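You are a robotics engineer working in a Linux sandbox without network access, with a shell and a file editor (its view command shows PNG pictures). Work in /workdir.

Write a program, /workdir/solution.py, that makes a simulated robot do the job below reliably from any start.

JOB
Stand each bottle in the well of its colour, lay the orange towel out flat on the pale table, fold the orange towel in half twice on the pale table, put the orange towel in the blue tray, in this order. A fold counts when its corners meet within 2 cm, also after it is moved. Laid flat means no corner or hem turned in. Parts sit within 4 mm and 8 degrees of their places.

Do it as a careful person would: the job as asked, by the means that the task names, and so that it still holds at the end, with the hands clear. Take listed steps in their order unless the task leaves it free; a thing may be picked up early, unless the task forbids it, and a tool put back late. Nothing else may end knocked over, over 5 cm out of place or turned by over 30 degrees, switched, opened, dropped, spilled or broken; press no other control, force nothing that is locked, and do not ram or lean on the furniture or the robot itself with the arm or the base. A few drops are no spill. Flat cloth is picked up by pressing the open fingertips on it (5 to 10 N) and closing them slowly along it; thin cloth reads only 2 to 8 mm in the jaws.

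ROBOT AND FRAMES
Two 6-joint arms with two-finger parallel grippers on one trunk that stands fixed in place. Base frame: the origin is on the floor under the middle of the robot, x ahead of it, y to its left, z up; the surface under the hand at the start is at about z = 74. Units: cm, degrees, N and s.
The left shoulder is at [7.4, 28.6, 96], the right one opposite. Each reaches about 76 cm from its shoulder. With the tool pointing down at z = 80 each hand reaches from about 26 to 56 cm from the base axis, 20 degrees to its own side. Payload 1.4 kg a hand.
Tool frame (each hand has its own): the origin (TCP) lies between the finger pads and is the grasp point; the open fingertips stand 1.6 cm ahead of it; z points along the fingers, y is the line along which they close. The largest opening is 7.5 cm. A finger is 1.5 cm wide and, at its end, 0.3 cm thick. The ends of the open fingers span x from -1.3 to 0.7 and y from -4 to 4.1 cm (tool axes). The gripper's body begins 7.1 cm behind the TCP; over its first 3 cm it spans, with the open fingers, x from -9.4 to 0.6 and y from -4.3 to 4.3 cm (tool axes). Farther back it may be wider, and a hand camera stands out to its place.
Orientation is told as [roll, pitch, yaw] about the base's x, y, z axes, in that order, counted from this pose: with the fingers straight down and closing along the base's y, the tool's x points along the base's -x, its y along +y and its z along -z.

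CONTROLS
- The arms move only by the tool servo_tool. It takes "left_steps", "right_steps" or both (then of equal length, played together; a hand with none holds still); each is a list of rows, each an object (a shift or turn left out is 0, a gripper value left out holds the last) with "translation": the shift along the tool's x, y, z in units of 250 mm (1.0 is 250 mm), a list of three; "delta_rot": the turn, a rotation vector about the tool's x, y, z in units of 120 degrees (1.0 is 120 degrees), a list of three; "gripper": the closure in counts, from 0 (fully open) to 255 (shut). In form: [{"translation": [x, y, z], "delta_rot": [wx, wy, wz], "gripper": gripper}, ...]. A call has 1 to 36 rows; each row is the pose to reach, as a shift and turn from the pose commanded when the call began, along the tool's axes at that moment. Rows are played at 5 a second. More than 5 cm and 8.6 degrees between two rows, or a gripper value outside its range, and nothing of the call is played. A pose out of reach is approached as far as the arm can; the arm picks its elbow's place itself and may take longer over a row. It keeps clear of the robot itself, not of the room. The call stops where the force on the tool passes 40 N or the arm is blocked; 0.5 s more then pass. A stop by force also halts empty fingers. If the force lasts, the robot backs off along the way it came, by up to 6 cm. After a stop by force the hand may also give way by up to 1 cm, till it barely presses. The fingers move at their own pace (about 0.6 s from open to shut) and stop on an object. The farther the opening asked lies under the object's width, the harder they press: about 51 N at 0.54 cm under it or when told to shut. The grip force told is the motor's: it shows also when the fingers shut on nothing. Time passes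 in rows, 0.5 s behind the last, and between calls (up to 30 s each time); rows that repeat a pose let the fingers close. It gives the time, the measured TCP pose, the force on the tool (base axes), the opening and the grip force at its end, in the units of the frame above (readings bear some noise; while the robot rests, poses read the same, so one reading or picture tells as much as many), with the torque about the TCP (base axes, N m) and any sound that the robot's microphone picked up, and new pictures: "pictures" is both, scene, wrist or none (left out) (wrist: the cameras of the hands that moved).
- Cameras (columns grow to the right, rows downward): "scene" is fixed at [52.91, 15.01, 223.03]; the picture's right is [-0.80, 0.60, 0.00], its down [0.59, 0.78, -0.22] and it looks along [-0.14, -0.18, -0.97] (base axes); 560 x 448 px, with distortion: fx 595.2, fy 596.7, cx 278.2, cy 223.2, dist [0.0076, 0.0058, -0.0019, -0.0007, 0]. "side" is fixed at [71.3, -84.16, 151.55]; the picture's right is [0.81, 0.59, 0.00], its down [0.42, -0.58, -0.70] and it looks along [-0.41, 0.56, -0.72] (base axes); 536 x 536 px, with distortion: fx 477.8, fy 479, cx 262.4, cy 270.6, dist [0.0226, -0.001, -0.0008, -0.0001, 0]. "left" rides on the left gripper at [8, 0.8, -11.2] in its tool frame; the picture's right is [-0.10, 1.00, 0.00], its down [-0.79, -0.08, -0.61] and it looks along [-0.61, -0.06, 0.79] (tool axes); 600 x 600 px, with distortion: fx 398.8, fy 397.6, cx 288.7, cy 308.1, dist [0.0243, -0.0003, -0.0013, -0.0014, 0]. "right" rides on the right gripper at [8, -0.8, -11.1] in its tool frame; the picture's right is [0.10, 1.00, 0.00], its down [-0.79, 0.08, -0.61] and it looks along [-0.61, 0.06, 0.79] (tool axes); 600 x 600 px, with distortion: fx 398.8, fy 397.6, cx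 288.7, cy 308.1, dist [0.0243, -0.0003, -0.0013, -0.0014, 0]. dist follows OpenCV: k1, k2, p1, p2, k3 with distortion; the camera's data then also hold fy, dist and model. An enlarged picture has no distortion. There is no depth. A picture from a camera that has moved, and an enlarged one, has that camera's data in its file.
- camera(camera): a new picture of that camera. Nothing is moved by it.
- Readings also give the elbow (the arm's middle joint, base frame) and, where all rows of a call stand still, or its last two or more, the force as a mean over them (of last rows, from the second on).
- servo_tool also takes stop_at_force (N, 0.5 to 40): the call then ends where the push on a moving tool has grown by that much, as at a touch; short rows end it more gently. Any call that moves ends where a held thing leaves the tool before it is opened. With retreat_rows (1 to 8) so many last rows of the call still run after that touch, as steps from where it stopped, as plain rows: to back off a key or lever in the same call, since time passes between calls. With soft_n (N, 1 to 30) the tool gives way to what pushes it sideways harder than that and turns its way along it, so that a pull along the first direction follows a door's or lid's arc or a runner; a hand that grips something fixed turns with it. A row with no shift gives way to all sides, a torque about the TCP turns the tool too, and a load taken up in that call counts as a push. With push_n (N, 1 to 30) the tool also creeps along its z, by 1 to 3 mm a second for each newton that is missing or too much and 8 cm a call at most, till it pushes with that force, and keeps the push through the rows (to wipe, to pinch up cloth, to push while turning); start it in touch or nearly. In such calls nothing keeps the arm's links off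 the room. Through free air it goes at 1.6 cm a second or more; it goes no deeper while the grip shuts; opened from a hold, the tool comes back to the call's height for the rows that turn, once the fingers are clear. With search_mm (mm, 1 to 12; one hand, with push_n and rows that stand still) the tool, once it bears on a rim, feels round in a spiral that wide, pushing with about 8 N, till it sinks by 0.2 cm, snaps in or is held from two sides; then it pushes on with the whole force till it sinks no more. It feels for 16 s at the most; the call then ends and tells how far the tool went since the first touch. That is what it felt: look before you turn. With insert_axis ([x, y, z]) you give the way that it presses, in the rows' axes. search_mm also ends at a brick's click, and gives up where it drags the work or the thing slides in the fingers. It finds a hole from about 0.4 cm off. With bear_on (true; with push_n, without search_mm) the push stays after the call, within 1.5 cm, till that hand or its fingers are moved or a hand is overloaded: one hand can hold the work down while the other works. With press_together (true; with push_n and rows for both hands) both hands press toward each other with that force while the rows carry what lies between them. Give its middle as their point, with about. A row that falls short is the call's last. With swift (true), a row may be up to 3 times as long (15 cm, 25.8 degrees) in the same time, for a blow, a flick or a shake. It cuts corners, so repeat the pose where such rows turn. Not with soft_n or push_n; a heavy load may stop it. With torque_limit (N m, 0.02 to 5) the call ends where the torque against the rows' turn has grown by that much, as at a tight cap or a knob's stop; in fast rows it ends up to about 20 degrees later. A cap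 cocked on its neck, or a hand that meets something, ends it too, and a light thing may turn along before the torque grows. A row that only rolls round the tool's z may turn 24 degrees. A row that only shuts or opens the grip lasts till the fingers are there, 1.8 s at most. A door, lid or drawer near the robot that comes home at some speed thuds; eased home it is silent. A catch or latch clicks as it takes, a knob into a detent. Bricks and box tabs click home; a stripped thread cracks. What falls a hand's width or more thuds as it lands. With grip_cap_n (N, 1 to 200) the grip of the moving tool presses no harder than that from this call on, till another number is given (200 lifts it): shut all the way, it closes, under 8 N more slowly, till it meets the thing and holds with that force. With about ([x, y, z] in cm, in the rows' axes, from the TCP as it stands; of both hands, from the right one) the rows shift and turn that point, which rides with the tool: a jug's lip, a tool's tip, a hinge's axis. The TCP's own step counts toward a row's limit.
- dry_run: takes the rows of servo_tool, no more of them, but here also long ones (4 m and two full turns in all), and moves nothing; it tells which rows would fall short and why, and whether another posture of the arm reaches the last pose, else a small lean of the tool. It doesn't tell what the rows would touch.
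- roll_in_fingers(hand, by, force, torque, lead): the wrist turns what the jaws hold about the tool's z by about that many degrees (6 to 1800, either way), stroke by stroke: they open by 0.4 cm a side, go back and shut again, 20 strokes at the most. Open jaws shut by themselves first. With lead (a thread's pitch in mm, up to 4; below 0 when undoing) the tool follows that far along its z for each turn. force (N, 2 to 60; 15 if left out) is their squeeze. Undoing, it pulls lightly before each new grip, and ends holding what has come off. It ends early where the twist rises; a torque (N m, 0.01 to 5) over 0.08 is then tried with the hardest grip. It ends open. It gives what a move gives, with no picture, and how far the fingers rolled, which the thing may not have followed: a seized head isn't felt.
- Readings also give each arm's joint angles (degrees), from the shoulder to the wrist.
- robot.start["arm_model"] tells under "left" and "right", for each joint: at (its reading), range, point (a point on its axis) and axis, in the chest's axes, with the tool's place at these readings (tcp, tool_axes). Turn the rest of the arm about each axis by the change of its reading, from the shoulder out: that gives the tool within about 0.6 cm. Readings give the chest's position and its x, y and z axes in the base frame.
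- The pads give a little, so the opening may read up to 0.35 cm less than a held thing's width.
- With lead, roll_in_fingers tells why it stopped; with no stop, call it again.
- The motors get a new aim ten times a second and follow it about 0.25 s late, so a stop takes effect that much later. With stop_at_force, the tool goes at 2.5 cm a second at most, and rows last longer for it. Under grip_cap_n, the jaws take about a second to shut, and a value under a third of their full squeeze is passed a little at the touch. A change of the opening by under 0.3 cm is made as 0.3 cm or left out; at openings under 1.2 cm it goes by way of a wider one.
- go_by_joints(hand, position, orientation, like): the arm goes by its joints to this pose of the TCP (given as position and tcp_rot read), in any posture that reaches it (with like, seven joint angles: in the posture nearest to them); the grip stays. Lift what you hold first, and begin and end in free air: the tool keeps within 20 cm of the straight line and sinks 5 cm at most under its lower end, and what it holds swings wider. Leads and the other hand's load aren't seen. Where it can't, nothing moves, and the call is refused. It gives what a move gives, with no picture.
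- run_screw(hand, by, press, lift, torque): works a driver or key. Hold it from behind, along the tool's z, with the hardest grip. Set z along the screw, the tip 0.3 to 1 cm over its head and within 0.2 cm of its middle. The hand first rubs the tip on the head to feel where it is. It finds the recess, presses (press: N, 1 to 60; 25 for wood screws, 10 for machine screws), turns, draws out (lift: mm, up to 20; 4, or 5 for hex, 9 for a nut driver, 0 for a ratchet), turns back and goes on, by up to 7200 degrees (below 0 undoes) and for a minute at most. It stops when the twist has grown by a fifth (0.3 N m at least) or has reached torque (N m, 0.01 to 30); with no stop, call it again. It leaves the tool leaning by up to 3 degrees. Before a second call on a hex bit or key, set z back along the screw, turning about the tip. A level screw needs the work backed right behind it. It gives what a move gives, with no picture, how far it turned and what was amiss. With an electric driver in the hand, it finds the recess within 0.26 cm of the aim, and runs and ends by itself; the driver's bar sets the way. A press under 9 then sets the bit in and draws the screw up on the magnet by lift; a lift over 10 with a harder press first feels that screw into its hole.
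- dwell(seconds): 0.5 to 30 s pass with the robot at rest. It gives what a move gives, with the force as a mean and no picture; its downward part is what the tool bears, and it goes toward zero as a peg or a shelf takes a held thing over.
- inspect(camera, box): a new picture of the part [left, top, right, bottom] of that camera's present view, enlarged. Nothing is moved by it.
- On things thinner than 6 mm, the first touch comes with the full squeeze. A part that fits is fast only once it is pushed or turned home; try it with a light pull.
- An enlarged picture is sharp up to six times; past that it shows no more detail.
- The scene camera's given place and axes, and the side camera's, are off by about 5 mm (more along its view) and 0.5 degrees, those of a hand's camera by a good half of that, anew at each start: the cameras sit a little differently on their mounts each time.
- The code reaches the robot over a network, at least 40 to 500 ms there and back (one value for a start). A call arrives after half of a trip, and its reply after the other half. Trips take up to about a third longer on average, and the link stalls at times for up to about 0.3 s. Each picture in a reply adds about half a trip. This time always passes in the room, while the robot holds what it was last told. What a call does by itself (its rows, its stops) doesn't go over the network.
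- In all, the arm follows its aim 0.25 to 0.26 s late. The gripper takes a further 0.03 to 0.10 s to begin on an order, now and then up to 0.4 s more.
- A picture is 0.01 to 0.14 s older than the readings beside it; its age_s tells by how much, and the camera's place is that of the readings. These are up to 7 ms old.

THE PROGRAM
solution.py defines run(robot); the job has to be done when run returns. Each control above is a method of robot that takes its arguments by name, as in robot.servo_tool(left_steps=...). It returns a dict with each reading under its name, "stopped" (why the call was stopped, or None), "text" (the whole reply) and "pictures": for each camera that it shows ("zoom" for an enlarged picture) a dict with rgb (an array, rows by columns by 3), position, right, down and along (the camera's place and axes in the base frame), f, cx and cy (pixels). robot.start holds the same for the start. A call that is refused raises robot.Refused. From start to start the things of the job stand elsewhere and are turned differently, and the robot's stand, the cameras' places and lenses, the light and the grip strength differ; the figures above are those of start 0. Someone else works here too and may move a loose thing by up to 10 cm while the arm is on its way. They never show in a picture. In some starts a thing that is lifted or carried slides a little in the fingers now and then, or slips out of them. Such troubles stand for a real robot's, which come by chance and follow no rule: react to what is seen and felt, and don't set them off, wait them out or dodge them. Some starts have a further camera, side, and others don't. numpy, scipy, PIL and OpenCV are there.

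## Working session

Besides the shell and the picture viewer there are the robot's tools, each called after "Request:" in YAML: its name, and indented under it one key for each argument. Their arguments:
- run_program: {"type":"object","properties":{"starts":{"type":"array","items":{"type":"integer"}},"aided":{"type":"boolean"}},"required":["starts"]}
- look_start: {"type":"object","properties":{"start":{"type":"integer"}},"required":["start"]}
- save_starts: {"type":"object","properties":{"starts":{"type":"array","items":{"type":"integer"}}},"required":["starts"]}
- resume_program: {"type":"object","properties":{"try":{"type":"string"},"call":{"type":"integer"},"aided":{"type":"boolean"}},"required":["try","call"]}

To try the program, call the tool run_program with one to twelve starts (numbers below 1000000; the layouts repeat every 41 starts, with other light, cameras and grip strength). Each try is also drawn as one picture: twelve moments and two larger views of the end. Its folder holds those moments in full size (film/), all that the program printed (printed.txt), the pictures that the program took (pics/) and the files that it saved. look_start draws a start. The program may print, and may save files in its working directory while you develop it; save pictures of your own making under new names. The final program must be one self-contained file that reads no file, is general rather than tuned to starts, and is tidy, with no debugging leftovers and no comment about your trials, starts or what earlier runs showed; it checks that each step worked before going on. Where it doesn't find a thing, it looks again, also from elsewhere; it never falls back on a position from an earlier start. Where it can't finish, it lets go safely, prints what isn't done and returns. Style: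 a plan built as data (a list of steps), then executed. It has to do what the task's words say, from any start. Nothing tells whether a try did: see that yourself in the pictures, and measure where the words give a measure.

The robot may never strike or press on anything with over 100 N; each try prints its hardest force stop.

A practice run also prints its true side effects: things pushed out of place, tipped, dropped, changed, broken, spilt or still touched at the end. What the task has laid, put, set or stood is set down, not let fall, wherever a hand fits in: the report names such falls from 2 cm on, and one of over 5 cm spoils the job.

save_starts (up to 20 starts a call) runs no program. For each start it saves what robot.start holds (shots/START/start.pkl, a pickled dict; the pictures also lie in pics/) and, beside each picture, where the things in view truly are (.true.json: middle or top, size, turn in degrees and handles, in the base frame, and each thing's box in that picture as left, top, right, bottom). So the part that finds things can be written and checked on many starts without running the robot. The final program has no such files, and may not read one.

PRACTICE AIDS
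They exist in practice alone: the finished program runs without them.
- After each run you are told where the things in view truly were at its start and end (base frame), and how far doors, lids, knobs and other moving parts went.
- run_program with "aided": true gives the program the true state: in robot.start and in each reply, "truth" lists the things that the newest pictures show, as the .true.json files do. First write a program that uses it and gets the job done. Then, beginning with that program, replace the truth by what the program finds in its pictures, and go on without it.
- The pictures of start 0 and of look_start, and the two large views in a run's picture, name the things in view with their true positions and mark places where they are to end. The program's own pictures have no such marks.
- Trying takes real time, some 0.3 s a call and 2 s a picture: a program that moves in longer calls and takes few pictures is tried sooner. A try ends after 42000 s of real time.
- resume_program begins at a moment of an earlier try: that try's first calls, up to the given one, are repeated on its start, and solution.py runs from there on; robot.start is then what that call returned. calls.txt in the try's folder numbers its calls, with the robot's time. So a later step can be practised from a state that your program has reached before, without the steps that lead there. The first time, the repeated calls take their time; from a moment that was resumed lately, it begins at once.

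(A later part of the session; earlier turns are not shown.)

Request:
run_program:
  starts: [0,1,2,7,10,12,13,14,15,17,18,19]
  aided: true

```text
start 0: the program ran to its end; ended at 342 s after 165 calls; force stops 0; side effects: drip towel is still touched; picture: runs/061_start0/film.png
truly, at the start (base frame, cm): white bottle holder middle [39.1, 22.4, 76.3], turned -88.0 degrees; green treatment bottle middle [20.4, 13.5, 75.4], turned 95.0 degrees; blue treatment bottle middle [32.5, 32.6, 78.9], turned 27.0 degrees; yellow treatment bottle middle [28.9, 11.7, 78.9], turned -88.0 degrees; purple treatment bottle middle [28.6, 22.1, 78.9], turned -88.0 degrees; red treatment bottle middle [20.2, 16.4, 75.4], turned -82.0 degrees; orange towel middle [33.4, -22.4, 76.4], its own corners [[42.5, -24.1, 74.3], [39.5, -13.2, 74.3], [32.8, -9.0, 74.3], [20.2, -30.2, 74.5]], 28% lying open; pale table top [50.0, -29.2, 74.0], turned 90.0 degrees; towel tray top [32.7, -45.9, 74.4], turned -67.0 degrees; small project board middle [34.1, 22.2, 74.4], turned -88.0 degrees; blue tray middle [32.7, -45.9, 75.7], turned -67.0 degrees
truly, at the end (base frame, cm): white bottle holder middle [39.1, 22.4, 76.3], turned -88.0 degrees; green treatment bottle middle [20.4, 13.5, 75.4], turned 95.0 degrees; blue treatment bottle middle [32.5, 32.6, 78.9], turned 27.0 degrees; yellow treatment bottle middle [28.9, 11.7, 78.9], turned -88.0 degrees; purple treatment bottle middle [28.6, 22.1, 78.9], turned -88.0 degrees; red treatment bottle middle [20.2, 16.4, 75.4], turned -82.0 degrees; orange towel middle [44.8, -6.8, 76.5], its own corners [[59.6, 4.9, 74.3], [60.8, -3.9, 74.5], [36.7, -6.5, 78.2], [31.6, -23.9, 83.1]], 33% lying open; pale table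 top [50.0, -29.2, 74.0], turned 90.0 degrees; towel tray top [32.7, -45.9, 74.4], turned -67.0 degrees; blue tray middle [32.7, -45.9, 75.7], turned -67.0 degrees; small project board middle [34.1, 22.2, 74.4], turned -88.0 degrees
capped

start 1: the program ran to its end; ended at 304 s after 157 calls; force stops 0; side effects: none; picture: runs/061_start1/film.png
truly, at the start (base frame, cm): white bottle holder middle [42.2, 18.8, 76.3], turned 99.0 degrees; green treatment bottle middle [22.5, 14.3, 75.4], turned -95.0 degrees; blue treatment bottle middle [33.1, 31.7, 78.9], turned -95.0 degrees; yellow treatment bottle middle [32.4, 14.5, 78.9], turned 77.0 degrees; purple treatment bottle middle [23.4, 23.0, 75.4], turned -79.0 degrees; red treatment bottle middle [32.7, 26.5, 78.9], turned -95.0 degrees; orange towel middle [45.4, -12.2, 76.6], its own corners [[54.3, -11.2, 74.3], [49.4, -0.2, 74.3], [42.5, 0.2, 75.2], [36.4, -21.6, 74.3]], 23% lying open; pale table top [55.0, -29.2, 74.0], turned 90.0 degrees; towel tray top [41.8, -51.8, 74.4], turned -81.0 degrees; small project board middle [37.7, 20.8, 74.4], turned -95.0 degrees
truly, at the end (base frame, cm): white bottle holder middle [42.2, 18.8, 76.3], turned 99.0 degrees; green treatment bottle middle [22.5, 14.3, 75.4], turned -95.0 degrees; blue treatment bottle middle [33.1, 31.7, 78.9], turned -95.0 degrees; yellow treatment bottle middle [32.4, 14.5, 78.9], turned 77.0 degrees; purple treatment bottle middle [23.4, 23.0, 75.4], turned -79.0 degrees; red treatment bottle middle [32.7, 26.5, 78.9], turned -95.0 degrees; orange towel middle [48.5, -15.7, 75.2], its own corners [[55.5, -25.5, 76.5], [54.7, -26.3, 74.9], [56.2, -24.7, 74.8], [56.4, -26.2, 75.8]], 27% lying open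; pale table top [55.0, -29.2, 74.0], turned 90.0 degrees; towel tray top [41.8, -51.8, 74.4], turned -81.0 degrees; small project board middle [37.7, 20.8, 74.4], turned -95.0 degrees; blue tray middle [41.8, -51.8, 75.7], turned -81.0 degrees
capped

start 2: the program ran to its end; ended at 357 s after 212 calls; force stops 0; side effects: none; picture: runs/061_start2/film.png
truly, at the start (base frame, cm): white bottle holder middle [46.1, 17.3, 76.3], turned -96.0 degrees; green treatment bottle middle [37.7, 18.7, 78.9], turned -87.0 degrees; blue treatment bottle middle [24.8, 32.8, 75.4], turned -86.0 degrees; yellow treatment bottle middle [38.3, 9.1, 78.9], turned 84.0 degrees; purple treatment bottle middle [25.3, 23.3, 75.4], turned -92.0 degrees; red treatment bottle middle [44.6, 33.3, 78.9], turned -111.0 degrees; orange towel middle [39.8, -19.7, 76.1], its own corners [[49.2, -21.7, 74.3], [44.4, -11.1, 74.3], [38.6, -7.0, 76.5], [25.6, -27.2, 74.5]], 30% lying open; pale table top [55.0, -29.2, 74.0], turned 90.0 degrees; towel tray top [39.4, -49.1, 74.4], turned -108.0 degrees; small project board middle [39.7, 21.2, 74.4], turned -86.0 degrees; blue tray middle [39.4, -49.1, 75.7], turned -108.0 degrees
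truly, at the end (base frame, cm): white bottle holder middle [46.1, 17.3, 76.3], turned -96.0 degrees; green treatment bottle middle [37.7, 18.7, 78.9], turned -87.0 degrees; blue treatment bottle middle [24.8, 32.8, 75.4], turned -86.0 degrees; yellow treatment bottle middle [38.3, 9.1, 78.9], turned 84.0 degrees; purple treatment bottle middle [25.3, 23.3, 75.4], turned -92.0 degrees; red treatment bottle middle [44.6, 33.3, 78.9], turned -111.0 degrees; orange towel middle [45.4, -48.6, 76.5], its own corners [[32.4, -50.5, 75.4], [52.3, -43.9, 76.5], [41.8, -58.9, 74.8], [31.6, -51.4, 74.8]], 24% lying open; pale table top [55.0, -29.2, 74.0], turned 90.0 degrees; towel tray top [39.5, -49.3, 74.4], turned -108.0 degrees; blue tray middle [39.5, -49.3, 75.7], turned -108.0 degrees
capped

start 7: the program ran to its end; ended at 375 s after 192 calls; force stops 0; side effects: none; picture: runs/061_start7/film.png
truly, at the start (base frame, cm): white bottle holder middle [42.7, 35.1, 76.3], turned -106.0 degrees; green treatment bottle middle [45.7, 15.0, 78.9], turned -13.0 degrees; blue treatment bottle middle [23.2, 35.1, 75.4], turned -89.0 degrees; yellow treatment bottle middle [23.2, 19.1, 75.4], turned 93.0 degrees; purple treatment bottle middle [34.3, 10.3, 78.9], turned -41.0 degrees; red treatment bottle middle [32.0, 28.0, 78.9], turned -87.0 degrees; orange towel middle [42.6, -12.8, 76.1], its own corners [[52.1, -14.5, 74.3], [46.8, -3.7, 74.3], [40.5, 0.1, 76.6], [30.2, -21.7, 74.5]], 30% lying open; pale table top [55.0, -29.2, 74.0], turned 90.0 degrees; towel tray top [38.4, -48.6, 74.4], turned -89.0 degrees; small project board middle [37.8, 23.1, 74.4], turned -87.0 degrees; blue tray middle [38.4, -48.6, 75.7], turned -89.0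 degrees
truly, at the end (base frame, cm): white bottle holder middle [42.7, 35.1, 76.3], turned -106.0 degrees; green treatment bottle middle [45.7, 15.0, 78.9], turned -13.0 degrees; blue treatment bottle middle [23.2, 35.1, 75.4], turned -89.0 degrees; yellow treatment bottle middle [23.2, 19.1, 75.4], turned 93.0 degrees; purple treatment bottle middle [34.3, 10.3, 78.9], turned -41.0 degrees; red treatment bottle middle [32.0, 28.0, 78.9], turned -87.0 degrees; orange towel middle [39.9, -47.3, 76.0], its own corners [[29.6, -54.5, 76.0], [38.3, -38.8, 75.1], [28.9, -55.3, 74.7], [28.1, -55.7, 75.8]], 28% lying open; pale table top [55.0, -29.2, 74.0], turned 90.0 degrees; towel tray top [38.4, -48.6, 74.4], turned -89.0 degrees; blue tray middle [38.4, -48.6, 75.7], turned -89.0 degrees
capped

start 10: the program ran to its end; ended at 317 s after 166 calls; force stops 0; side effects: none; picture: runs/061_start10/film.png
truly, at the start (base frame, cm): white bottle holder middle [45.3, 24.2, 76.3], turned -90.0 degrees; green treatment bottle middle [37.9, 16.4, 78.9], turned -61.0 degrees; blue treatment bottle middle [33.8, 26.9, 78.9], turned -10.0 degrees; yellow treatment bottle middle [26.3, 10.6, 75.5], turned 97.0 degrees; purple treatment bottle middle [26.3, 31.7, 75.4], turned -89.0 degrees; red treatment bottle middle [39.5, 25.5, 78.9], turned -164.0 degrees; orange towel middle [37.0, -18.4, 76.3], its own corners [[46.6, -17.7, 74.3], [39.5, -7.4, 74.3], [29.9, -6.1, 77.4], [27.7, -29.0, 74.5]], 30% lying open; pale table top [55.0, -29.2, 74.0], turned 90.0 degrees; towel tray top [43.9, -53.8, 74.4], turned -79.0 degrees; small project board middle [40.3, 24.2, 74.4], turned -90.0 degrees; blue tray middle [43.9, -53.8, 75.7], turned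 -79.0 degrees
truly, at the end (base frame, cm): white bottle holder middle [45.3, 24.2, 76.3], turned -90.0 degrees; green treatment bottle middle [37.9, 16.4, 78.9], turned -61.0 degrees; blue treatment bottle middle [33.8, 26.9, 78.9], turned -10.0 degrees; yellow treatment bottle middle [26.3, 10.6, 75.5], turned 97.0 degrees; purple treatment bottle middle [26.3, 31.7, 75.4], turned -89.0 degrees; red treatment bottle middle [39.5, 25.5, 78.9], turned -164.0 degrees; orange towel middle [48.9, -12.9, 75.3], its own corners [[55.3, -22.7, 76.6], [54.8, -23.0, 74.3], [55.3, -24.2, 74.7], [56.6, -24.1, 76.7]], 28% lying open; pale table top [55.0, -29.2, 74.0], turned 90.0 degrees; towel tray top [43.9, -53.8, 74.4], turned -79.0 degrees; blue tray middle [43.9, -53.8, 75.7], turned -79.0 degrees; small project board middle [40.3, 24.2, 74.4], turned -90.0 degrees
capped

start 12: the program ran to its end; ended at 351 s after 172 calls; force stops 0; side effects: towel tray was pushed out of place; drip towel is still touched; picture: runs/061_start12/film.png
truly, at the start (base frame, cm): white bottle holder middle [44.7, 19.0, 76.3], turned -92.0 degrees; green treatment bottle middle [34.0, 14.2, 78.9], turned -92.0 degrees; blue treatment bottle middle [35.8, 36.8, 75.4], turned -174.0 degrees; yellow treatment bottle middle [33.8, 9.0, 78.9], turned -92.0 degrees; purple treatment bottle middle [34.2, 19.4, 78.9], turned -92.0 degrees; red treatment bottle middle [25.9, 32.1, 75.4], turned -93.0 degrees; orange towel middle [43.6, -19.0, 76.2], its own corners [[52.9, -18.7, 74.3], [46.9, -7.7, 74.3], [40.5, -5.7, 74.7], [32.1, -26.5, 74.5]], 29% lying open; pale table top [55.0, -29.2, 74.0], turned 90.0 degrees; towel tray top [37.3, -43.7, 74.4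], turned -111.0 degrees; blue tray middle [37.3, -43.7, 75.7], turned -111.0 degrees; small project board middle [39.7, 19.2, 74.4], turned -92.0 degrees
truly, at the end (base frame, cm): white bottle holder middle [44.7, 19.0, 76.3], turned -92.0 degrees; green treatment bottle middle [34.0, 14.2, 78.9], turned -92.0 degrees; blue treatment bottle middle [35.8, 36.8, 75.4], turned -174.0 degrees; yellow treatment bottle middle [33.8, 9.0, 78.9], turned -92.0 degrees; purple treatment bottle middle [34.2, 19.4, 78.9], turned -92.0 degrees; red treatment bottle middle [25.9, 32.1, 75.4], turned -93.0 degrees; orange towel middle [44.1, -20.5, 76.0], its own corners [[32.0, -22.4, 79.4], [35.6, -0.1, 83.0], [50.1, -28.7, 74.3], [61.3, -26.0, 77.6]], 42% lying open; pale table top [55.0, -29.2, 74.0], turned 90.0 degrees; towel tray top [34.7, -49.3, 74.4], turned -111.0 degrees; small project board middle [39.7, 19.2, 74.4], turned -92.0 degrees; blue tray middle [34.7, -49.3, 75.7], turned -111.0 degrees
capped

start 13: the program ran to its end; ended at 309 s after 169 calls; force stops 0; side effects: none; picture: runs/061_start13/film.png
truly, at the start (base frame, cm): white bottle holder middle [43.4, 20.4, 76.3], turned -91.0 degrees; green treatment bottle middle [34.6, 20.2, 78.9], turned -92.0 degrees; blue treatment bottle middle [24.7, 17.2, 75.4], turned 82.0 degrees; yellow treatment bottle middle [37.7, 25.5, 78.9], turned -84.0 degrees; purple treatment bottle middle [23.6, 27.2, 75.4], turned 89.0 degrees; red treatment bottle middle [29.8, 32.6, 78.9], turned 13.0 degrees; orange towel middle [43.4, -13.8, 76.3], its own corners [[53.1, -15.5, 74.3], [47.8, -4.5, 74.3], [40.6, -0.3, 75.6], [30.6, -23.1, 74.5]], 30% lying open; pale table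 top [55.0, -29.2, 74.0], turned 90.0 degrees; towel tray top [39.0, -45.3, 74.4], turned -96.0 degrees; small project board middle [38.4, 20.5, 74.4], turned -91.0 degrees; blue tray middle [39.0, -45.3, 75.7], turned -96.0 degrees
truly, at the end (base frame, cm): white bottle holder middle [43.4, 20.4, 76.3], turned -91.0 degrees; green treatment bottle middle [34.6, 20.2, 78.9], turned -92.0 degrees; blue treatment bottle middle [24.7, 17.2, 75.4], turned 82.0 degrees; yellow treatment bottle middle [37.7, 25.5, 78.9], turned -84.0 degrees; purple treatment bottle middle [23.6, 27.2, 75.4], turned 89.0 degrees; red treatment bottle middle [29.8, 32.6, 78.9], turned 13.0 degrees; orange towel middle [49.9, -12.9, 75.3], its own corners [[56.0, -22.9, 76.6], [56.4, -23.0, 74.3], [56.2, -23.6, 74.8], [58.2, -23.4, 76.1]], 28% lying open; pale table top [55.0, -29.2, 74.0], turned 90.0 degrees; towel tray top [39.3, -45.2, 74.4], turned -97.0 degrees; small project board middle [38.4, 20.5, 74.4], turned -91.0 degrees; blue tray middle [39.3, -45.2, 75.7], turned -97.0 degrees
lay the towel out flat: the towel's corners are out of reach
capped

start 14: the program ran to its end; ended at 335 s after 170 calls; force stops 0; side effects: towel tray was pushed out of place; drip towel is still touched; picture: runs/061_start14/film.png
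truly, at the start (base frame, cm): white bottle holder middle [42.6, 20.4, 76.3], turned -87.0 degrees; green treatment bottle middle [32.3, 14.6, 78.9], turned -87.0 degrees; blue treatment bottle middle [31.6, 30.2, 78.9], turned -87.0 degrees; yellow treatment bottle middle [29.8, 9.0, 78.9], turned 96.0 degrees; purple treatment bottle middle [29.1, 19.8, 78.9], turned 142.0 degrees; red treatment bottle middle [31.8, 25.0, 78.9], turned -87.0 degrees; orange towel middle [45.4, -13.8, 76.1], its own corners [[54.4, -14.0, 74.3], [48.2, -3.2, 74.3], [39.8, -0.7, 77.1], [34.8, -24.2, 74.4]], 29% lying open; pale table top [55.0, -29.2, 74.0], turned 90.0 degrees; towel tray top [36.6, -40.0, 74.4], turned -95.0 degrees; small project board middle [37.6, 20.1, 74.4], turned -87.0 degrees; blue tray middle [36.6, -40.0, 75.7], turned -95.0 degrees
truly, at the end (base frame, cm): white bottle holder middle [42.6, 20.4, 76.3], turned -87.0 degrees; green treatment bottle middle [32.3, 14.6, 78.9], turned -87.0 degrees; blue treatment bottle middle [31.6, 30.2, 78.9], turned -87.0 degrees; yellow treatment bottle middle [29.8, 9.0, 78.9], turned 96.0 degrees; purple treatment bottle middle [29.1, 19.8, 78.9], turned 142.0 degrees; red treatment bottle middle [31.8, 25.0, 78.9], turned -87.0 degrees; orange towel middle [45.9, -19.3, 76.5], its own corners [[40.8, -21.4, 78.3], [34.7, -0.7, 84.4], [56.1, -23.0, 74.3], [64.5, -26.0, 75.3]], 30% lying open; pale table top [55.0, -29.2, 74.0], turned 90.0 degrees; towel tray top [36.3, -46.0, 74.4], turned -94.0 degrees; small project board middle [37.6, 20.1, 74.4], turned -87.0 degrees; blue tray middle [36.3, -46.0, 75.7], turned -94.0 degrees
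lay the towel out flat: out of reach
capped

start 15: the program ran to its end; ended at 337 s after 167 calls; force stops 0; side effects: none; picture: runs/061_start15/film.png
truly, at the start (base frame, cm): white bottle holder middle [42.5, 35.0, 76.3], turned 80.0 degrees; green treatment bottle middle [35.0, 17.8, 78.9], turned -83.0 degrees; blue treatment bottle middle [31.8, 39.8, 75.4], turned -173.0 degrees; yellow treatment bottle middle [45.4, 19.7, 78.9], turned 87.0 degrees; purple treatment bottle middle [34.4, 22.9, 78.9], turned -83.0 degrees; red treatment bottle middle [25.7, 13.6, 75.5], turned -94.0 degrees; orange towel middle [39.9, -19.7, 76.3], its own corners [[49.3, -20.0, 74.3], [44.0, -9.4, 74.3], [34.4, -6.0, 74.3], [31.1, -30.8, 74.4]], 29% lying open; pale table top [55.0, -29.2, 74.0], turned 90.0 degrees; towel tray top [34.3, -48.1, 74.4], turned -88.0 degrees; small project board middle [39.8, 23.6, 74.4], turned -83.0 degrees; blue tray middle [34.3, -48.1, 75.7], turned -88.0 degrees
truly, at the end (base frame, cm): white bottle holder middle [42.5, 35.0, 76.3], turned 80.0 degrees; green treatment bottle middle [35.0, 17.8, 78.9], turned -83.0 degrees; blue treatment bottle middle [31.8, 39.8, 75.4], turned -173.0 degrees; yellow treatment bottle middle [45.4, 19.7, 78.9], turned 87.0 degrees; purple treatment bottle middle [34.4, 22.9, 78.9], turned -83.0 degrees; red treatment bottle middle [25.8, 15.5, 75.5], turned -94.0 degrees; orange towel middle [50.8, -10.4, 74.5], its own corners [[66.9, 1.7, 74.3], [63.8, -26.5, 75.0], [30.9, -24.0, 74.3], [32.6, 5.6, 74.3]], 76% lying open; pale table top [55.0, -29.2, 74.0], turned 90.0 degrees; towel tray top [34.3, -48.1, 74.4], turned -88.0 degrees; small project board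 middle [39.8, 23.6, 74.4], turned -83.0 degrees; blue tray middle [34.3, -48.1, 75.7], turned -88.0 degrees
capped

start 17: the program ran to its end; ended at 301 s after 148 calls; force stops 0; side effects: none; picture: runs/061_start17/film.png
truly, at the start (base frame, cm): white bottle holder middle [37.5, 29.3, 76.3], turned -98.0 degrees; green treatment bottle middle [24.3, 21.9, 78.9], turned 172.0 degrees; blue treatment bottle middle [32.2, 48.5, 75.4], turned 169.0 degrees; yellow treatment bottle middle [31.6, 28.9, 78.9], turned 94.0 degrees; purple treatment bottle middle [19.5, 37.9, 75.4], turned 79.0 degrees; red treatment bottle middle [19.8, 45.7, 75.4], turned -104.0 degrees; orange towel middle [38.1, -8.9, 76.2], its own corners [[47.1, -9.6, 74.3], [41.1, 1.4, 74.3], [32.4, 3.1, 77.9], [28.3, -19.1, 74.3]], 29% lying open; pale table top [50.0, -19.2, 74.0], turned 90.0 degrees; towel tray top [36.3, -46.2, 74.4], turned -106.0 degrees; small project board middle [32.6, 30.0, 74.4], turned -98.0 degrees
truly, at the end (base frame, cm): white bottle holder middle [37.5, 29.3, 76.3], turned -98.0 degrees; green treatment bottle middle [24.3, 21.9, 78.9], turned 172.0 degrees; blue treatment bottle middle [32.2, 48.5, 75.4], turned 169.0 degrees; yellow treatment bottle middle [31.6, 28.9, 78.9], turned 94.0 degrees; purple treatment bottle middle [19.5, 37.9, 75.4], turned 79.0 degrees; red treatment bottle middle [19.8, 45.7, 75.4], turned -104.0 degrees; orange towel middle [42.9, -8.2, 74.3], its own corners [[60.5, -24.7, 74.3], [62.9, 5.0, 74.3], [21.6, 8.1, 75.1], [19.4, -20.6, 74.3]], 96% lying open; pale table top [50.0, -19.2, 74.0], turned 90.0 degrees; towel tray top [36.3, -46.2, 74.4], turned -106.0 degrees; blue tray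 middle [36.3, -46.2, 75.7], turned -106.0 degrees; folded teal t-shirt middle [32.9, -81.9, 76.9], turned -89.0 degrees; folded teal t-shirt middle [34.6, -81.4, 74.9], turned -91.0 degrees; small project board middle [32.6, 30.0, 74.4], turned -98.0 degrees
capped

start 18: the program ran to its end; ended at 334 s after 141 calls; force stops 0; side effects: none; picture: runs/061_start18/film.png
truly, at the start (base frame, cm): white bottle holder middle [35.8, 23.0, 76.3], turned 87.0 degrees; green treatment bottle middle [19.3, 13.7, 75.4], turned 92.0 degrees; blue treatment bottle middle [22.1, 35.2, 75.4], turned 6.0 degrees; yellow treatment bottle middle [27.0, 4.9, 78.9], turned -140.0 degrees; purple treatment bottle middle [26.7, 24.6, 78.9], turned 30.0 degrees; red treatment bottle middle [28.4, 10.5, 78.9], turned 60.0 degrees; orange towel middle [40.0, -17.4, 76.2], its own corners [[49.5, -16.5, 74.3], [41.9, -6.8, 74.3], [33.6, -4.4, 74.3], [30.3, -27.2, 74.4]], 31% lying open; pale table top [50.0, -34.2, 74.0], turned 90.0 degrees; towel tray top [40.9, -53.8, 74.4], turned -99.0 degrees; small project board middle [32.7, 17.7, 74.4], turned -88.0 degrees; blue tray middle [40.9, -53.8, 75.7], turned -99.0 degrees
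truly, at the end (base frame, cm): white bottle holder middle [35.8, 23.0, 76.3], turned 87.0 degrees; green treatment bottle middle [19.3, 13.7, 75.4], turned 92.0 degrees; blue treatment bottle middle [22.1, 35.2, 75.4], turned 6.0 degrees; yellow treatment bottle middle [27.0, 4.9, 78.9], turned -140.0 degrees; purple treatment bottle middle [26.7, 24.6, 78.9], turned 30.0 degrees; red treatment bottle middle [28.4, 10.5, 78.9], turned 60.0 degrees; orange towel middle [43.5, -19.1, 74.3], its own corners [[65.4, -35.2, 74.3], [66.2, -6.1, 75.4], [22.0, -2.8, 74.3], [21.2, -31.9, 75.1]], 99% lying open; pale table top [50.0, -34.2, 74.0], turned 90.0 degrees; towel tray top [40.9, -53.8, 74.4], turned -99.0 degrees
capped

start 19: the program ran to its end; ended at 329 s after 195 calls; force stops 0; side effects: none; picture: runs/061_start19/film.png
truly, at the start (base frame, cm): white bottle holder middle [39.9, 35.4, 76.3], turned 110.0 degrees; green treatment bottle middle [32.4, 27.6, 78.9], turned -84.0 degrees; blue treatment bottle middle [28.0, 43.0, 78.9], turned -161.0 degrees; yellow treatment bottle middle [33.0, 22.4, 78.9], turned -84.0 degrees; purple treatment bottle middle [31.9, 32.7, 78.9], turned -84.0 degrees; red treatment bottle middle [31.3, 37.9, 78.9], turned -84.0 degrees; orange towel middle [39.2, -9.4, 76.1], its own corners [[48.6, -11.6, 74.3], [43.7, -1.0, 74.3], [37.3, 3.9, 76.0], [25.1, -16.6, 74.5]], 31% lying open; pale table top [55.0, -19.2, 74.0], turned 90.0 degrees; towel tray top [43.2, -41.8, 74.4], turned -107.0 degrees; small project board middle [37.3, 33.3, 74.4], turned -84.0 degrees; blue tray middle [43.2, -41.8, 75.7], turned -107.0 degrees
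truly, at the end (base frame, cm): white bottle holder middle [39.9, 35.4, 76.3], turned 110.0 degrees; green treatment bottle middle [32.4, 27.6, 78.9], turned -84.0 degrees; blue treatment bottle middle [28.0, 43.0, 78.9], turned -161.0 degrees; yellow treatment bottle middle [33.0, 22.4, 78.9], turned -84.0 degrees; purple treatment bottle middle [31.9, 32.7, 78.9], turned -84.0 degrees; red treatment bottle middle [31.3, 37.9, 78.9], turned -84.0 degrees; orange towel middle [44.5, -39.8, 75.9], its own corners [[33.0, -43.8, 76.4], [34.2, -42.2, 74.7], [33.7, -43.8, 74.7], [32.4, -44.4, 74.8]], 26% lying open; pale table top [55.0, -19.2, 74.0], turned 90.0 degrees; towel tray top [43.3, -41.8, 74.4], turned -107.0 degrees; blue tray middle [43.3, -41.8, 75.7], turned -107.0 degrees; folded teal t-shirt middle [37.9, -81.9, 76.9], turned -89.0 degrees; folded teal t-shirt middle [39.6, -81.4, 74.9], turned -91.0 degrees
The job is done.
```

```bash
cd /workdir; for s in 0 1 2 7 10 12 13 14 15 17 18 19; do echo "== $s: $(grep -E 'STEP|TROUBLE|MISHAP|LAID|\] span|caught|\] tip ' runs/061_start$s/log.txt | sed -E 's/^\[([0-9]+) ([0-9]+)s\]/\2/; s/ TRUE.*//; s/STEP lay the towel out flat/FLAT/; s/STEP fold the towel in half again/F2/;s/STEP fold the towel in half/F1/;s/STEP turn the halved towel/TURN/;s/STEP put the towel in the tray/PUT/;s/ tip (.)[a-z]* .*\] /tip\1 /' | grep -v STEP | tr '\n' ';')"; done
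```

```text
== 0: 42 FLAT 1;42tipr 6 inf;42tipr 40 inf;42tipr -39 inf;42tipr 46 inf;42tipr -29 inf;42tipl 6 inf;42tipl 40 inf;42tipl -39 inf;42tipl 46 inf;42tipl -29 4.14;88 caught 31.47 0.22;125 caught 53.0 0.0;145 caught 52.72 0.18;173tipl -39 0.16;219 caught 32.69 0.26;258 caught 51.63 3.18;280 caught 50.84 3.15;302 caught 50.25 0.3;329tipl -51 0.16;
== 1: 40 FLAT 1;40tipr 7 0.0;85 caught 51.16 0.23;113tipl -64 0.23;131 span 17.73 26.44;146 LAID shake_out;152 FLAT 2;194 LAID draw_out;198 F1 1;243 TURN 1;266 F2 1;303 PUT 1;
== 2: 34 FLAT 1;34tipr 1 0.1;75 caught 50.77 0.25;100tipl -65 0.27;116 span 19.06 26.6;131 LAID shake_out;135 FLAT 2;173 LAID draw_out;177 F1 1;234 TURN 1;254 F2 1;286 PUT 1;356 FLAT 3;
== 7: 32 FLAT 1;32tipr 9 0.0;82 caught 49.79 0.25;110tipl -55 0.7;128 span 19.06 25.72;144 LAID shake_out;149 FLAT 2;192 LAID draw_out;196 F1 1;239 TURN 1;261 F2 1;300 PUT 1;374 FLAT 3;
== 10: 33 FLAT 1;33tipr 17 0.0;80 caught 51.48 0.06;108 caught 50.98 0.38;135tipl -42 0.16;154 span 20.09 26.8;169 LAID shake_out;173 FLAT 2;215 LAID draw_out;219 F1 1;260 TURN 1;282 F2 1;316 PUT 1;
== 12: 55 FLAT 1;55tipr 83 0.06;105 caught 41.07 0.32;135 caught 51.65 0.29;162tipr 57 0.0;215 caught 25.58 0.0;245 caught 24.84 0.0;274 caught 24.12 0.23;312 caught 53.54 0.23;339tipr 36 0.0;
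== 13: 36 FLAT 1;36tipr 8 0.0;86 caught 48.38 0.48;108tipl -64 0.16;125 span 18.0 26.71;140 LAID shake_out;146 FLAT 2;146 TROUBLE the towel's corners are out of reach;148 FLAT 3;168 FLAT 4;208 LAID draw_out;212 F1 1;252 TURN 1;275 F2 1;309 PUT 1;
== 14: 49 FLAT 1;49tipr 15 0.0;91 caught 44.58 0.14;94 MISHAP the left hand holds no cloth;127 caught 45.0 0.49;143 MISHAP out of reach;143 TROUBLE out of reach;159 FLAT 2;159tipr 62 0.0;202 caught 34.53 0.16;209 MISHAP the left hand holds no cloth;247 caught 34.09 0.31;278 caught 55.6 0.09;300 caught 54.92 0.27;324tipr 42 0.0;
== 15: 28 FLAT 1;28tipr -81 inf;28tipr -34 inf;28tipr -130 0.0;79 caught 50.69 0.48;105 MISHAP no tip of the towel is in reach;133 caught 50.33 0.3;159tipl -36 0.16;176 span 18.6 25.8;192 LAID shake_out;197 FLAT 2;235 LAID draw_out;240 FLAT 3;240tipl -50 4.16;274 caught 47.29 0.22;299tipr 52 0.0;316 span 17 25.35;332 LAID shake_out;336 FLAT 4;
== 17: 38 FLAT 1;38tipr -174 1.05;88 caught 27.75 0.3;119 caught 50.92 0.27;145tipr 54 0.0;190 caught 51.45 0.23;217tipl -51 0.0;235 span 18.12 27.48;251 LAID shake_out;256 FLAT 2;296 LAID draw_out;300 FLAT 3;
== 18: 52 FLAT 1;52tipr 46 0.0;94 caught 40.67 0.27;134 caught 51.82 0.27;164tipr 47 0.0;213 caught 49.73 0.27;237tipl -47 0.49;257 span 17.89 25.0;274 LAID shake_out;279 FLAT 2;326 LAID draw_out;332 F1 1;
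== 19: 34 FLAT 1;34tipr -6 0.67;75 caught 50.16 0.29;100tipl -55 0.0;117 span 18.5 26.39;133 LAID shake_out;137 FLAT 2;176 LAID draw_out;180 F1 1;217 TURN 1;236 F2 1;269 PUT 1;
```

```bash
cd /workdir; cat dev/x4.py; python3 dev/g.py 061 2>&1 | cut -c1-200 | head -40; for s in 2 7 19; do echo == $s; sed -n '/STEP put/,$p' runs/061_start$s/log.txt | grep -E "spine|scoop|lay|TRUE|TROUBLE" | cut -c1-200; done
```

```text
# x4.py RUNPREFIX 'step name' : top views at the end of that step
import sys,os,re,glob;sys.path.insert(0,'/workdir/dev');os.chdir('/tmp')
from v import *
from sol import *
I=[];N=[]
for d in sorted(glob.glob('/workdir/runs/'+sys.argv[1]+'*')):
    r=os.path.basename(d);V=views(r);log=open(d+'/log.txt').read()
    for m in re.finditer(r'STEP ('+sys.argv[2]+r') \d',log):
        k=re.search(r'\[(\d+) \d+s\] TOWEL',log[m.end():])
        if not k: continue
        S=[v for v in V if v.n==int(k[1])][0];o=find_towel(S,lambda p:p[:,0]<0).points
        I.append(S.from_above(S.rgb,Grid.around((o.min(0)+o.max(0))/2,np.ptp(o,axis=0).max()/2+1.5,.06),75)[::-1,::-1]);N.append(r[9:]+':'+k[1])
montage(I,int(sys.argv[3]),'/workdir/viz/a.jpg',N,int(sys.argv[4]))
061_start0
   3 quart (-10.8  20.4 z 0.2) ( 12.6  12.8 z 0.0) ( 10.0   5.3 z 0.0)  pairs 12 23.1 34 7.9 23 24.7 14 11.3 | 13 17.9 24 25.7
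061_start1
   3 quart (-11.0  17.5 z 0.0) ( 11.0  12.2 z 0.9) ( 10.8   5.3 z 0.0)  pairs 12 20.7 34 6.9 23 22.6 14 12.0 | 13 16.4 24 25.0
   123 half L (  1.4  -1.5 z 0.5) R (  0.1   1.4 z 0.3)
   132 half L (  1.3  -1.6 z 0.4) R (  0.1   1.3 z 0.5)
   156 quart (  1.5  -1.6 z 0.1) (  0.8  -0.7 z 1.7) (  1.5   0.1 z 1.0)  pairs 12 2.2 34 1.1 23 1.1 14 1.5 | 13 1.1 24 1.7
061_start10
   3 quart ( -4.5  21.5 z 0.2) ( 16.4  12.0 z 3.1) ( 12.1   3.4 z 0.0)  pairs 12 22.0 34 9.7 23 23.0 14 12.5 | 13 20.3 24 24.6
   132 half L (  1.3   0.3 z 0.2) R (  1.5   0.1 z 0.0)
   141 half L (  1.2   0.4 z 0.2) R (  1.2   0.3 z 0.0)
   165 quart (  1.2   0.5 z 0.4) (  1.1   1.8 z 2.4) ( -0.3   0.5 z 2.3)  pairs 12 1.3 34 1.9 23 1.3 14 0.6 | 13 2.1 24 1.5
061_start12
   3 quart (  7.6  20.9 z 0.2) ( 17.9   1.0 z 0.4) ( 12.3  -2.6 z 0.0)  pairs 12 22.2 34 6.7 23 22.4 14 12.5 | 13 18.0 24 23.9
061_start13
   3 quart (-10.6  21.3 z 0.2) ( 13.4  14.4 z 1.3) ( 10.2   6.7 z 0.0)  pairs 12 23.7 34 8.3 23 24.9 14 12.2 | 13 19.7 24 25.3
   135 half L (  0.7  -0.1 z 0.8) R ( -0.2   0.2 z 1.5)
   144 half L (  0.6  -0.2 z 0.7) R ( -0.3   0.2 z 1.5)
   168 quart (  0.6  -0.2 z 0.5) (  0.4   1.8 z 1.8) ( -0.1  -0.4 z 2.3)  pairs 12 0.6 34 2.3 23 2.0 14 0.4 | 13 1.8 24 0.7
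061_start14
   3 quart ( -3.9  21.8 z 0.1) ( 17.1  10.0 z 2.8) ( 12.2   2.7 z 0.0)  pairs 12 22.1 34 8.8 23 24.0 14 12.5 | 13 19.7 24 24.9
   85 quart ( -2.3  -2.4 z 1.7) ( -6.7   1.8 z 2.3) (-21.0   9.4 z 0.8)  pairs 12 3.4 34 16.2 23 6.1 14 23.0 | 13 6.9 24 22.2
061_start15
   3 quart (-15.7  14.2 z 0.1) (  9.0  18.4 z 0.0) (  8.6   8.2 z 0.0)  pairs 12 21.2 34 10.2 23 25.0 14 11.9 | 13 20.4 24 25.0
   98 half L (-15.9   6.1 z 2.6) R (-20.3   4.3 z 1.8)
061_start17
   3 quart ( -2.6  20.9 z 0.0) ( 16.9   9.6 z 3.6) ( 12.4   2.0 z 0.0)  pairs 12 21.1 34 8.9 23 22.6 14 12.5 | 13 19.4 24 24.2
061_start18
   3 quart (  1.4  21.9 z 0.1) ( 18.8   6.8 z 0.0) ( 12.3   1.2 z 0.0)  pairs 12 22.0 34 8.6 23 23.0 14 12.3 | 13 20.0 24 23.5
061_start19
   3 quart (-10.5  21.6 z 0.2) ( 12.3  14.7 z 1.7) (  9.1   7.3 z 0.0)  pairs 12 24.0 34 8.1 23 23.9 14 11.7 | 13 19.2 24 24.3
   122 half L ( -1.2   1.8 z 0.9) R (  0.4   1.7 z 0.6)
   131 half L ( -1.1   1.8 z 0.9) R (  0.2   1.7 z 0.6)
   155 quart ( -1.0   1.7 z 0.5) ( -1.0   2.3 z 1.0) ( -1.7   1.1 z 2.5)  pairs 12 2.0 34 1.4 23 0.6 14 2.0 | 13 2.5 24 0.9
   194 quart (  0.1   1.7 z 0.0) (  1.2   2.6 z 0.1) (  0.8   1.8 z 1.7)  pairs 12 1.7 34 0.8 23 1.4 14 2.0 | 13 2.8 24 0.7
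061_start2
   3 quart (-10.0  22.1 z 0.2) ( 12.3  13.3 z 2.2) (  9.5   6.8 z 0.0)  pairs 12 24.2 34 7.1 23 24.0 14 11.6 | 13 18.1 24 24.8
   132 half L ( -1.1   1.9 z 0.1) R (  1.0   1.9 z 0.5)
   141 half L ( -0.9   1.9 z 0.2) R (  0.8   1.7 z 0.5)
   165 quart ( -0.6   1.2 z 0.2) ( -0.3   1.8 z 0.8) ( -1.6   0.9 z 2.1)  pairs 12 1.4 34 1.6 23 0.6 14 1.8 | 13 1.8 24 1.0
== 2
[166 286s] spine 0.92 -112.36 [ 0.68 -0.53 -0.51]
[176 298s]       TRUE [ 56.  -26.   76.7  55.  -27.6  74.6  56.3 -27.   74.8  56.8 -27.5  75.4] top 77.5 open 0.27 gaps03,12,01,23 [1.7  1.43 1.89 0.71]
[176 298s] scoop 2.28 -90.0 -30.54 [ 0.59  0.75 -0.31]
[189 319s]       TRUE [ 49.5 -22.2  76.9  47.7 -22.   74.8  48.8 -22.5  74.9  49.  -22.9  76.2] top 78.9 open 0.22 gaps03,12,01,23 [0.86 1.21 1.81 0.45]
[195 337s]       TRUE [ 56.9 -12.8 103.2  43.5  -5.   84.1  41.2 -15.   86.7  56.1 -14.1 103.4] top 103.5 open 0.11 gaps03,12,01,23 [ 1.53 10.26 15.5  14.93]
[199 341s] lay 2.4 40.0 -10.42
[201 346s]       TRUE [ 43.6 -55.6  88.5  52.7 -43.9  76.3  42.9 -58.9  74.7  41.9 -55.   89.1] top 89.1 open 0.16 gaps03,12,01,23 [ 1.8  17.92 14.82  4.03]
[204 349s]       TRUE [ 35.2 -52.2  78.5  52.2 -43.8  76.7  41.9 -58.8  74.8  32.7 -51.8  77.3] top 80.3 open 0.23 gaps03,12,01,23 [ 2.53 18.2  18.96 11.56]
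[212 356s]       TRUE [ 32.4 -50.5  75.4  52.3 -43.9  76.5  41.8 -58.9  74.8  31.6 -51.4  74.8] top 80.2 open 0.24 gaps03,12,01,23 [ 1.2  18.31 20.97 12.66]
[212 356s] STEP lay the towel out flat 3
== 7
[154 300s] spine 0.92 -103.59 [ 0.75 -0.42 -0.51]
[161 312s]       TRUE [ 53.6 -21.   76.3  53.8 -23.2  74.5  55.3 -22.3  74.8  55.6 -23.1  76. ] top 79.1 open 0.27 gaps03,12,01,23 [2.9  1.75 2.21 0.85]
[161 312s] scoop 2.37 -90.0 -29.31 [ 0.44  0.84 -0.31]
[173 331s]       TRUE [ 48.4 -19.6  76.8  45.3 -19.7  75.1  47.5 -20.7  74.6  48.3 -21.4  76.3] top 79.0 open 0.24 gaps03,12,01,23 [1.8  2.42 3.1  1.06]
[179 354s]       TRUE [ 53.7  -9.3 103.8  41.7 -11.   86.6  51.4 -11.6 102.9  53.5 -10.7 105. ] top 105.0 open 0.12 gaps03,12,01,23 [ 1.41  9.72 12.12  2.28]
[181 359s] lay 0.0 40.0 -12.47
[183 363s]       TRUE [ 39.7 -54.5  88.8  40.  -38.4  74.9  35.5 -52.4  86.7  38.8 -55.1  89.8] top 90.2 open 0.18 gaps03,12,01,23 [ 1.08 14.71 16.1   4.26]
[186 367s]       TRUE [ 30.6 -55.   77.6  38.1 -39.1  74.9  28.7 -54.3  75.   29.8 -55.6  78.6] top 80.1 open 0.25 gaps03,12,01,23 [ 1.   17.87 17.58  1.7 ]
[192 374s]       TRUE [ 29.6 -54.5  76.   38.3 -38.8  75.1  28.9 -55.3  74.7  28.1 -55.7  75.8] top 80.2 open 0.28 gaps03,12,01,23 [ 1.92 18.99 17.95  0.89]
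[192 374s] STEP lay the towel out flat 3
== 19
[156 269s] spine 0.92 -99.54 [ 0.78 -0.36 -0.51]
[163 279s]       TRUE [ 56.1 -13.9  76.8  55.3 -15.6  74.3  56.9 -14.3  74.7  57.5 -14.3  75.3] top 77.6 open 0.26 gaps03,12,01,23 [1.46 2.06 1.88 0.6 ]
[163 279s] scoop 2.46 -90.0 -33.36 [ 0.39  0.87 -0.31]
[175 296s]       TRUE [ 48.4 -12.6  77.   46.  -10.   74.8  47.8 -11.5  74.3  49.1 -13.4  75.8] top 79.2 open 0.24 gaps03,12,01,23 [1.06 2.34 3.54 2.3 ]
[181 309s]       TRUE [ 52.5  -1.4 104.9  48.7  -0.3 101.4  51.9  -2.1 102.9  52.5  -3.2 104. ] top 104.9 open 0.08 gaps03,12,01,23 [1.8  3.67 3.96 1.25]
[183 314s] lay 0.0 50.0 -15.81
[185 317s]       TRUE [ 43.  -47.1  90.7  42.8 -42.7  87.6  42.3 -46.2  88.8  41.3 -47.6  89.3] top 91.9 open 0.15 gaps03,12,01,23 [1.77 3.54 4.4  1.72]
[189 322s]       TRUE [ 34.9 -44.9  80.3  35.3 -41.3  76.4  34.7 -44.2  78.   33.5 -45.4  79.1] top 81.0 open 0.24 gaps03,12,01,23 [1.49 2.96 3.62 1.7 ]
[195 329s]       TRUE [ 33.  -43.8  76.4  34.2 -42.2  74.7  33.7 -43.8  74.7  32.4 -44.4  74.8] top 78.2 open 0.26 gaps03,12,01,23 [0.85 1.68 2.   1.43]
```

```bash
cd /workdir; cat dev/s.py; python3 dev/s.py 061_start2 5 380 170 212
```

```text
#!/usr/bin/env python3
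# s.py run cols size first last [names]: views and side pictures in order; full scene views skipped
import sys,glob,os;sys.path.insert(0,'/workdir/dev');os.chdir('/tmp')
from v import *
import sol
def items(run,a,b,names=()):
    I=[]
    for v in views(run):
        if not a<=v.n<=b or (names and v.name not in names): continue
        if v.name=='scene':
            c=v.point(np.array(v.rgb.shape[1::-1])/2,74);r=sol.norm(c-v.pose.p)*v.rgb.shape[0]/v.K[0,0]/2
            if r>42 and 'full' not in names: continue
            I.append((v.n,v.from_above(v.rgb,sol.Grid.around(c,r,r/250),74.6)[::-1,::-1],'top'))
        elif os.path.exists(f'/workdir/runs/{run}/d{v.n:03d}_low.jpg'): I.append((v.n,cv2.imread(f'/workdir/runs/{run}/d{v.n:03d}_low.jpg')[...,::-1],v.name[0]))
        elif v.pose.R[2,2]>-0.3: I.append((v.n,v.rgb[::-1,::-1],v.name[0]))
        else: I.append((v.n,v.rgb[30:480,75:525],v.name[0]))
    for f in glob.glob(f'/workdir/runs/{run}/d*_side.jpg'):
        n=int(os.path.basename(f)[1:].split('_')[0])
        if a<=n<=b and (not names or 'side' in names): I.append((n,cv2.imread(f)[...,::-1],'side'))
    return sorted(I,key=lambda i:i[0])
if __name__=='__main__':
    a=sys.argv;I=[(r.split('start')[1]+':%d%s'%(n,k[0]),im) for r in a[1].split(',') for n,im,k in items(r,int(a[4]),int(a[5]),a[6:])]
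    montage([i[1] for i in I],int(a[2]),'/workdir/viz/a.jpg',[i[0] for i in I],int(a[3]));print(len(I))
12
```

View /workdir/viz/a.jpg

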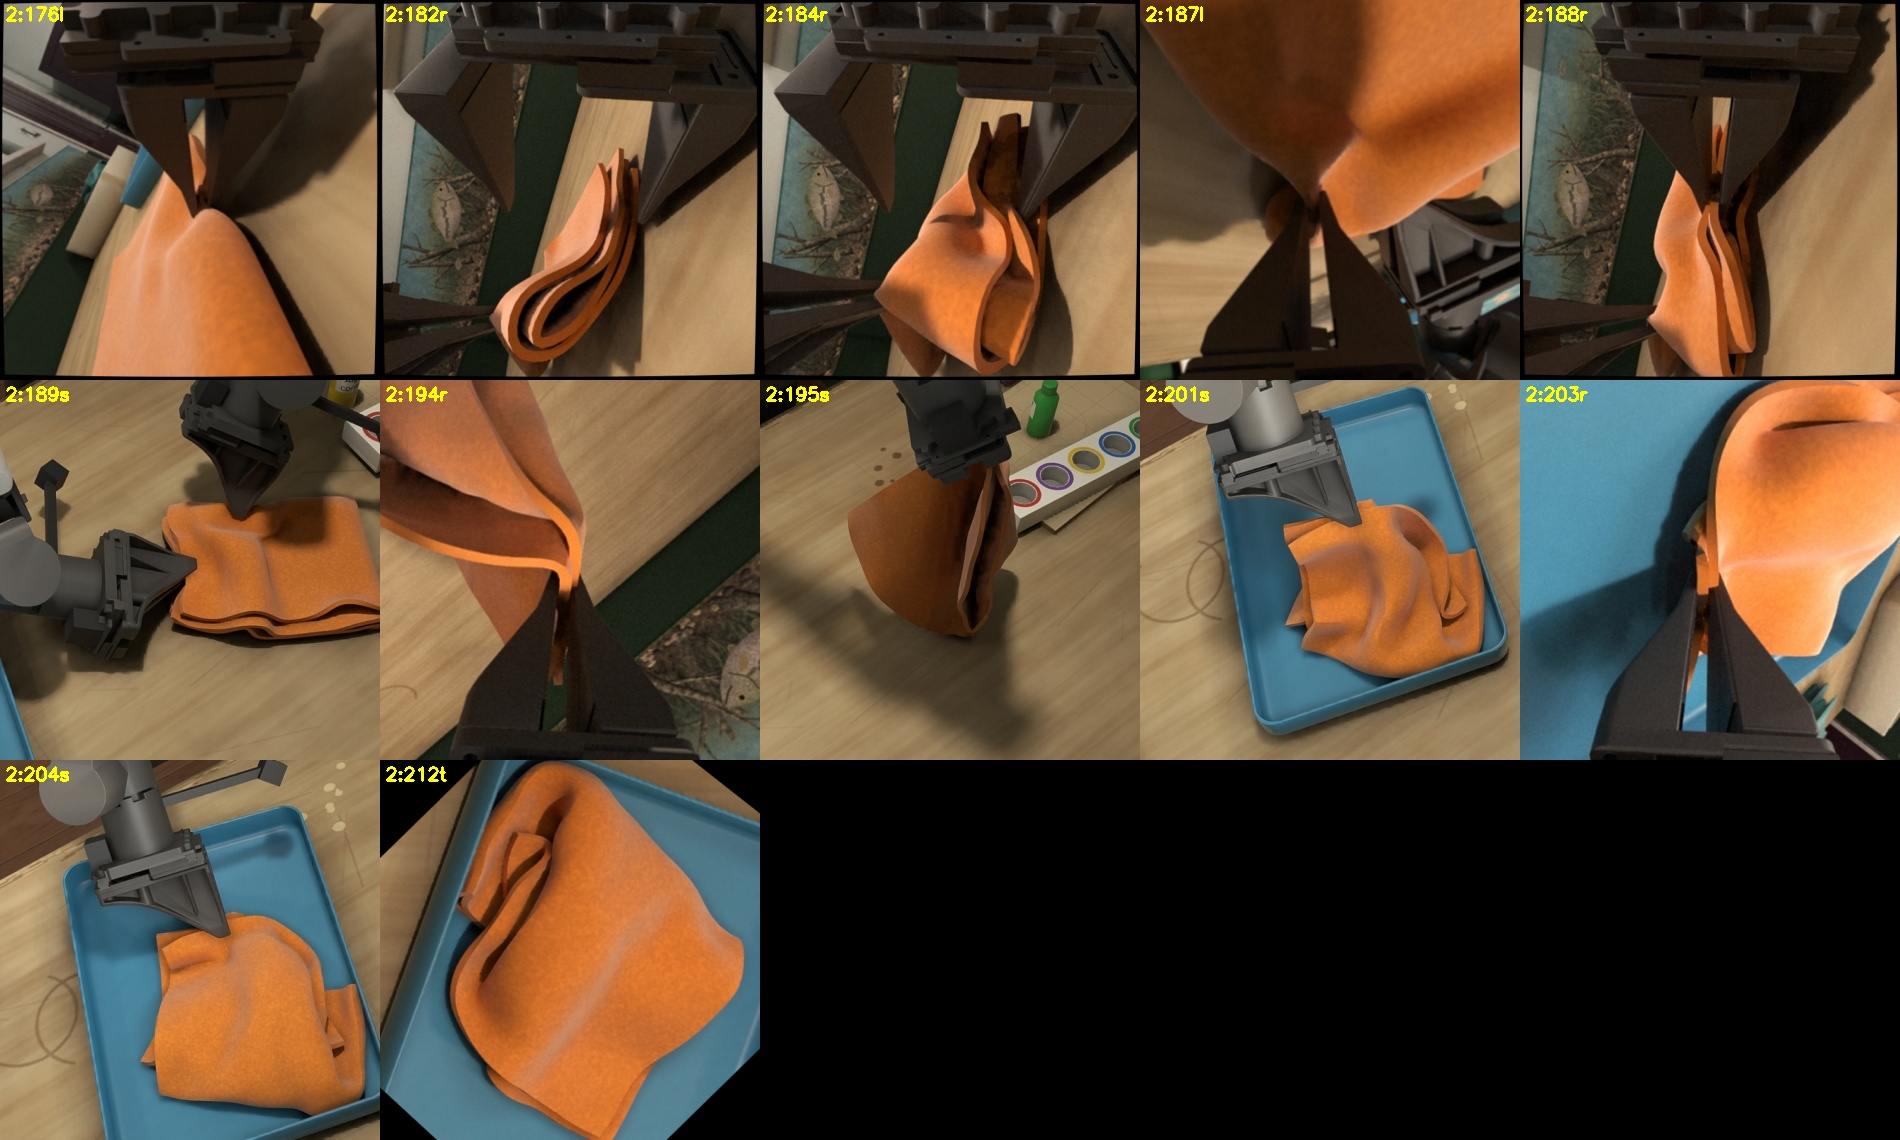

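```bash
cd /workdir; python3 dev/s.py 061_start19 5 380 160 195
```

```text
12
```

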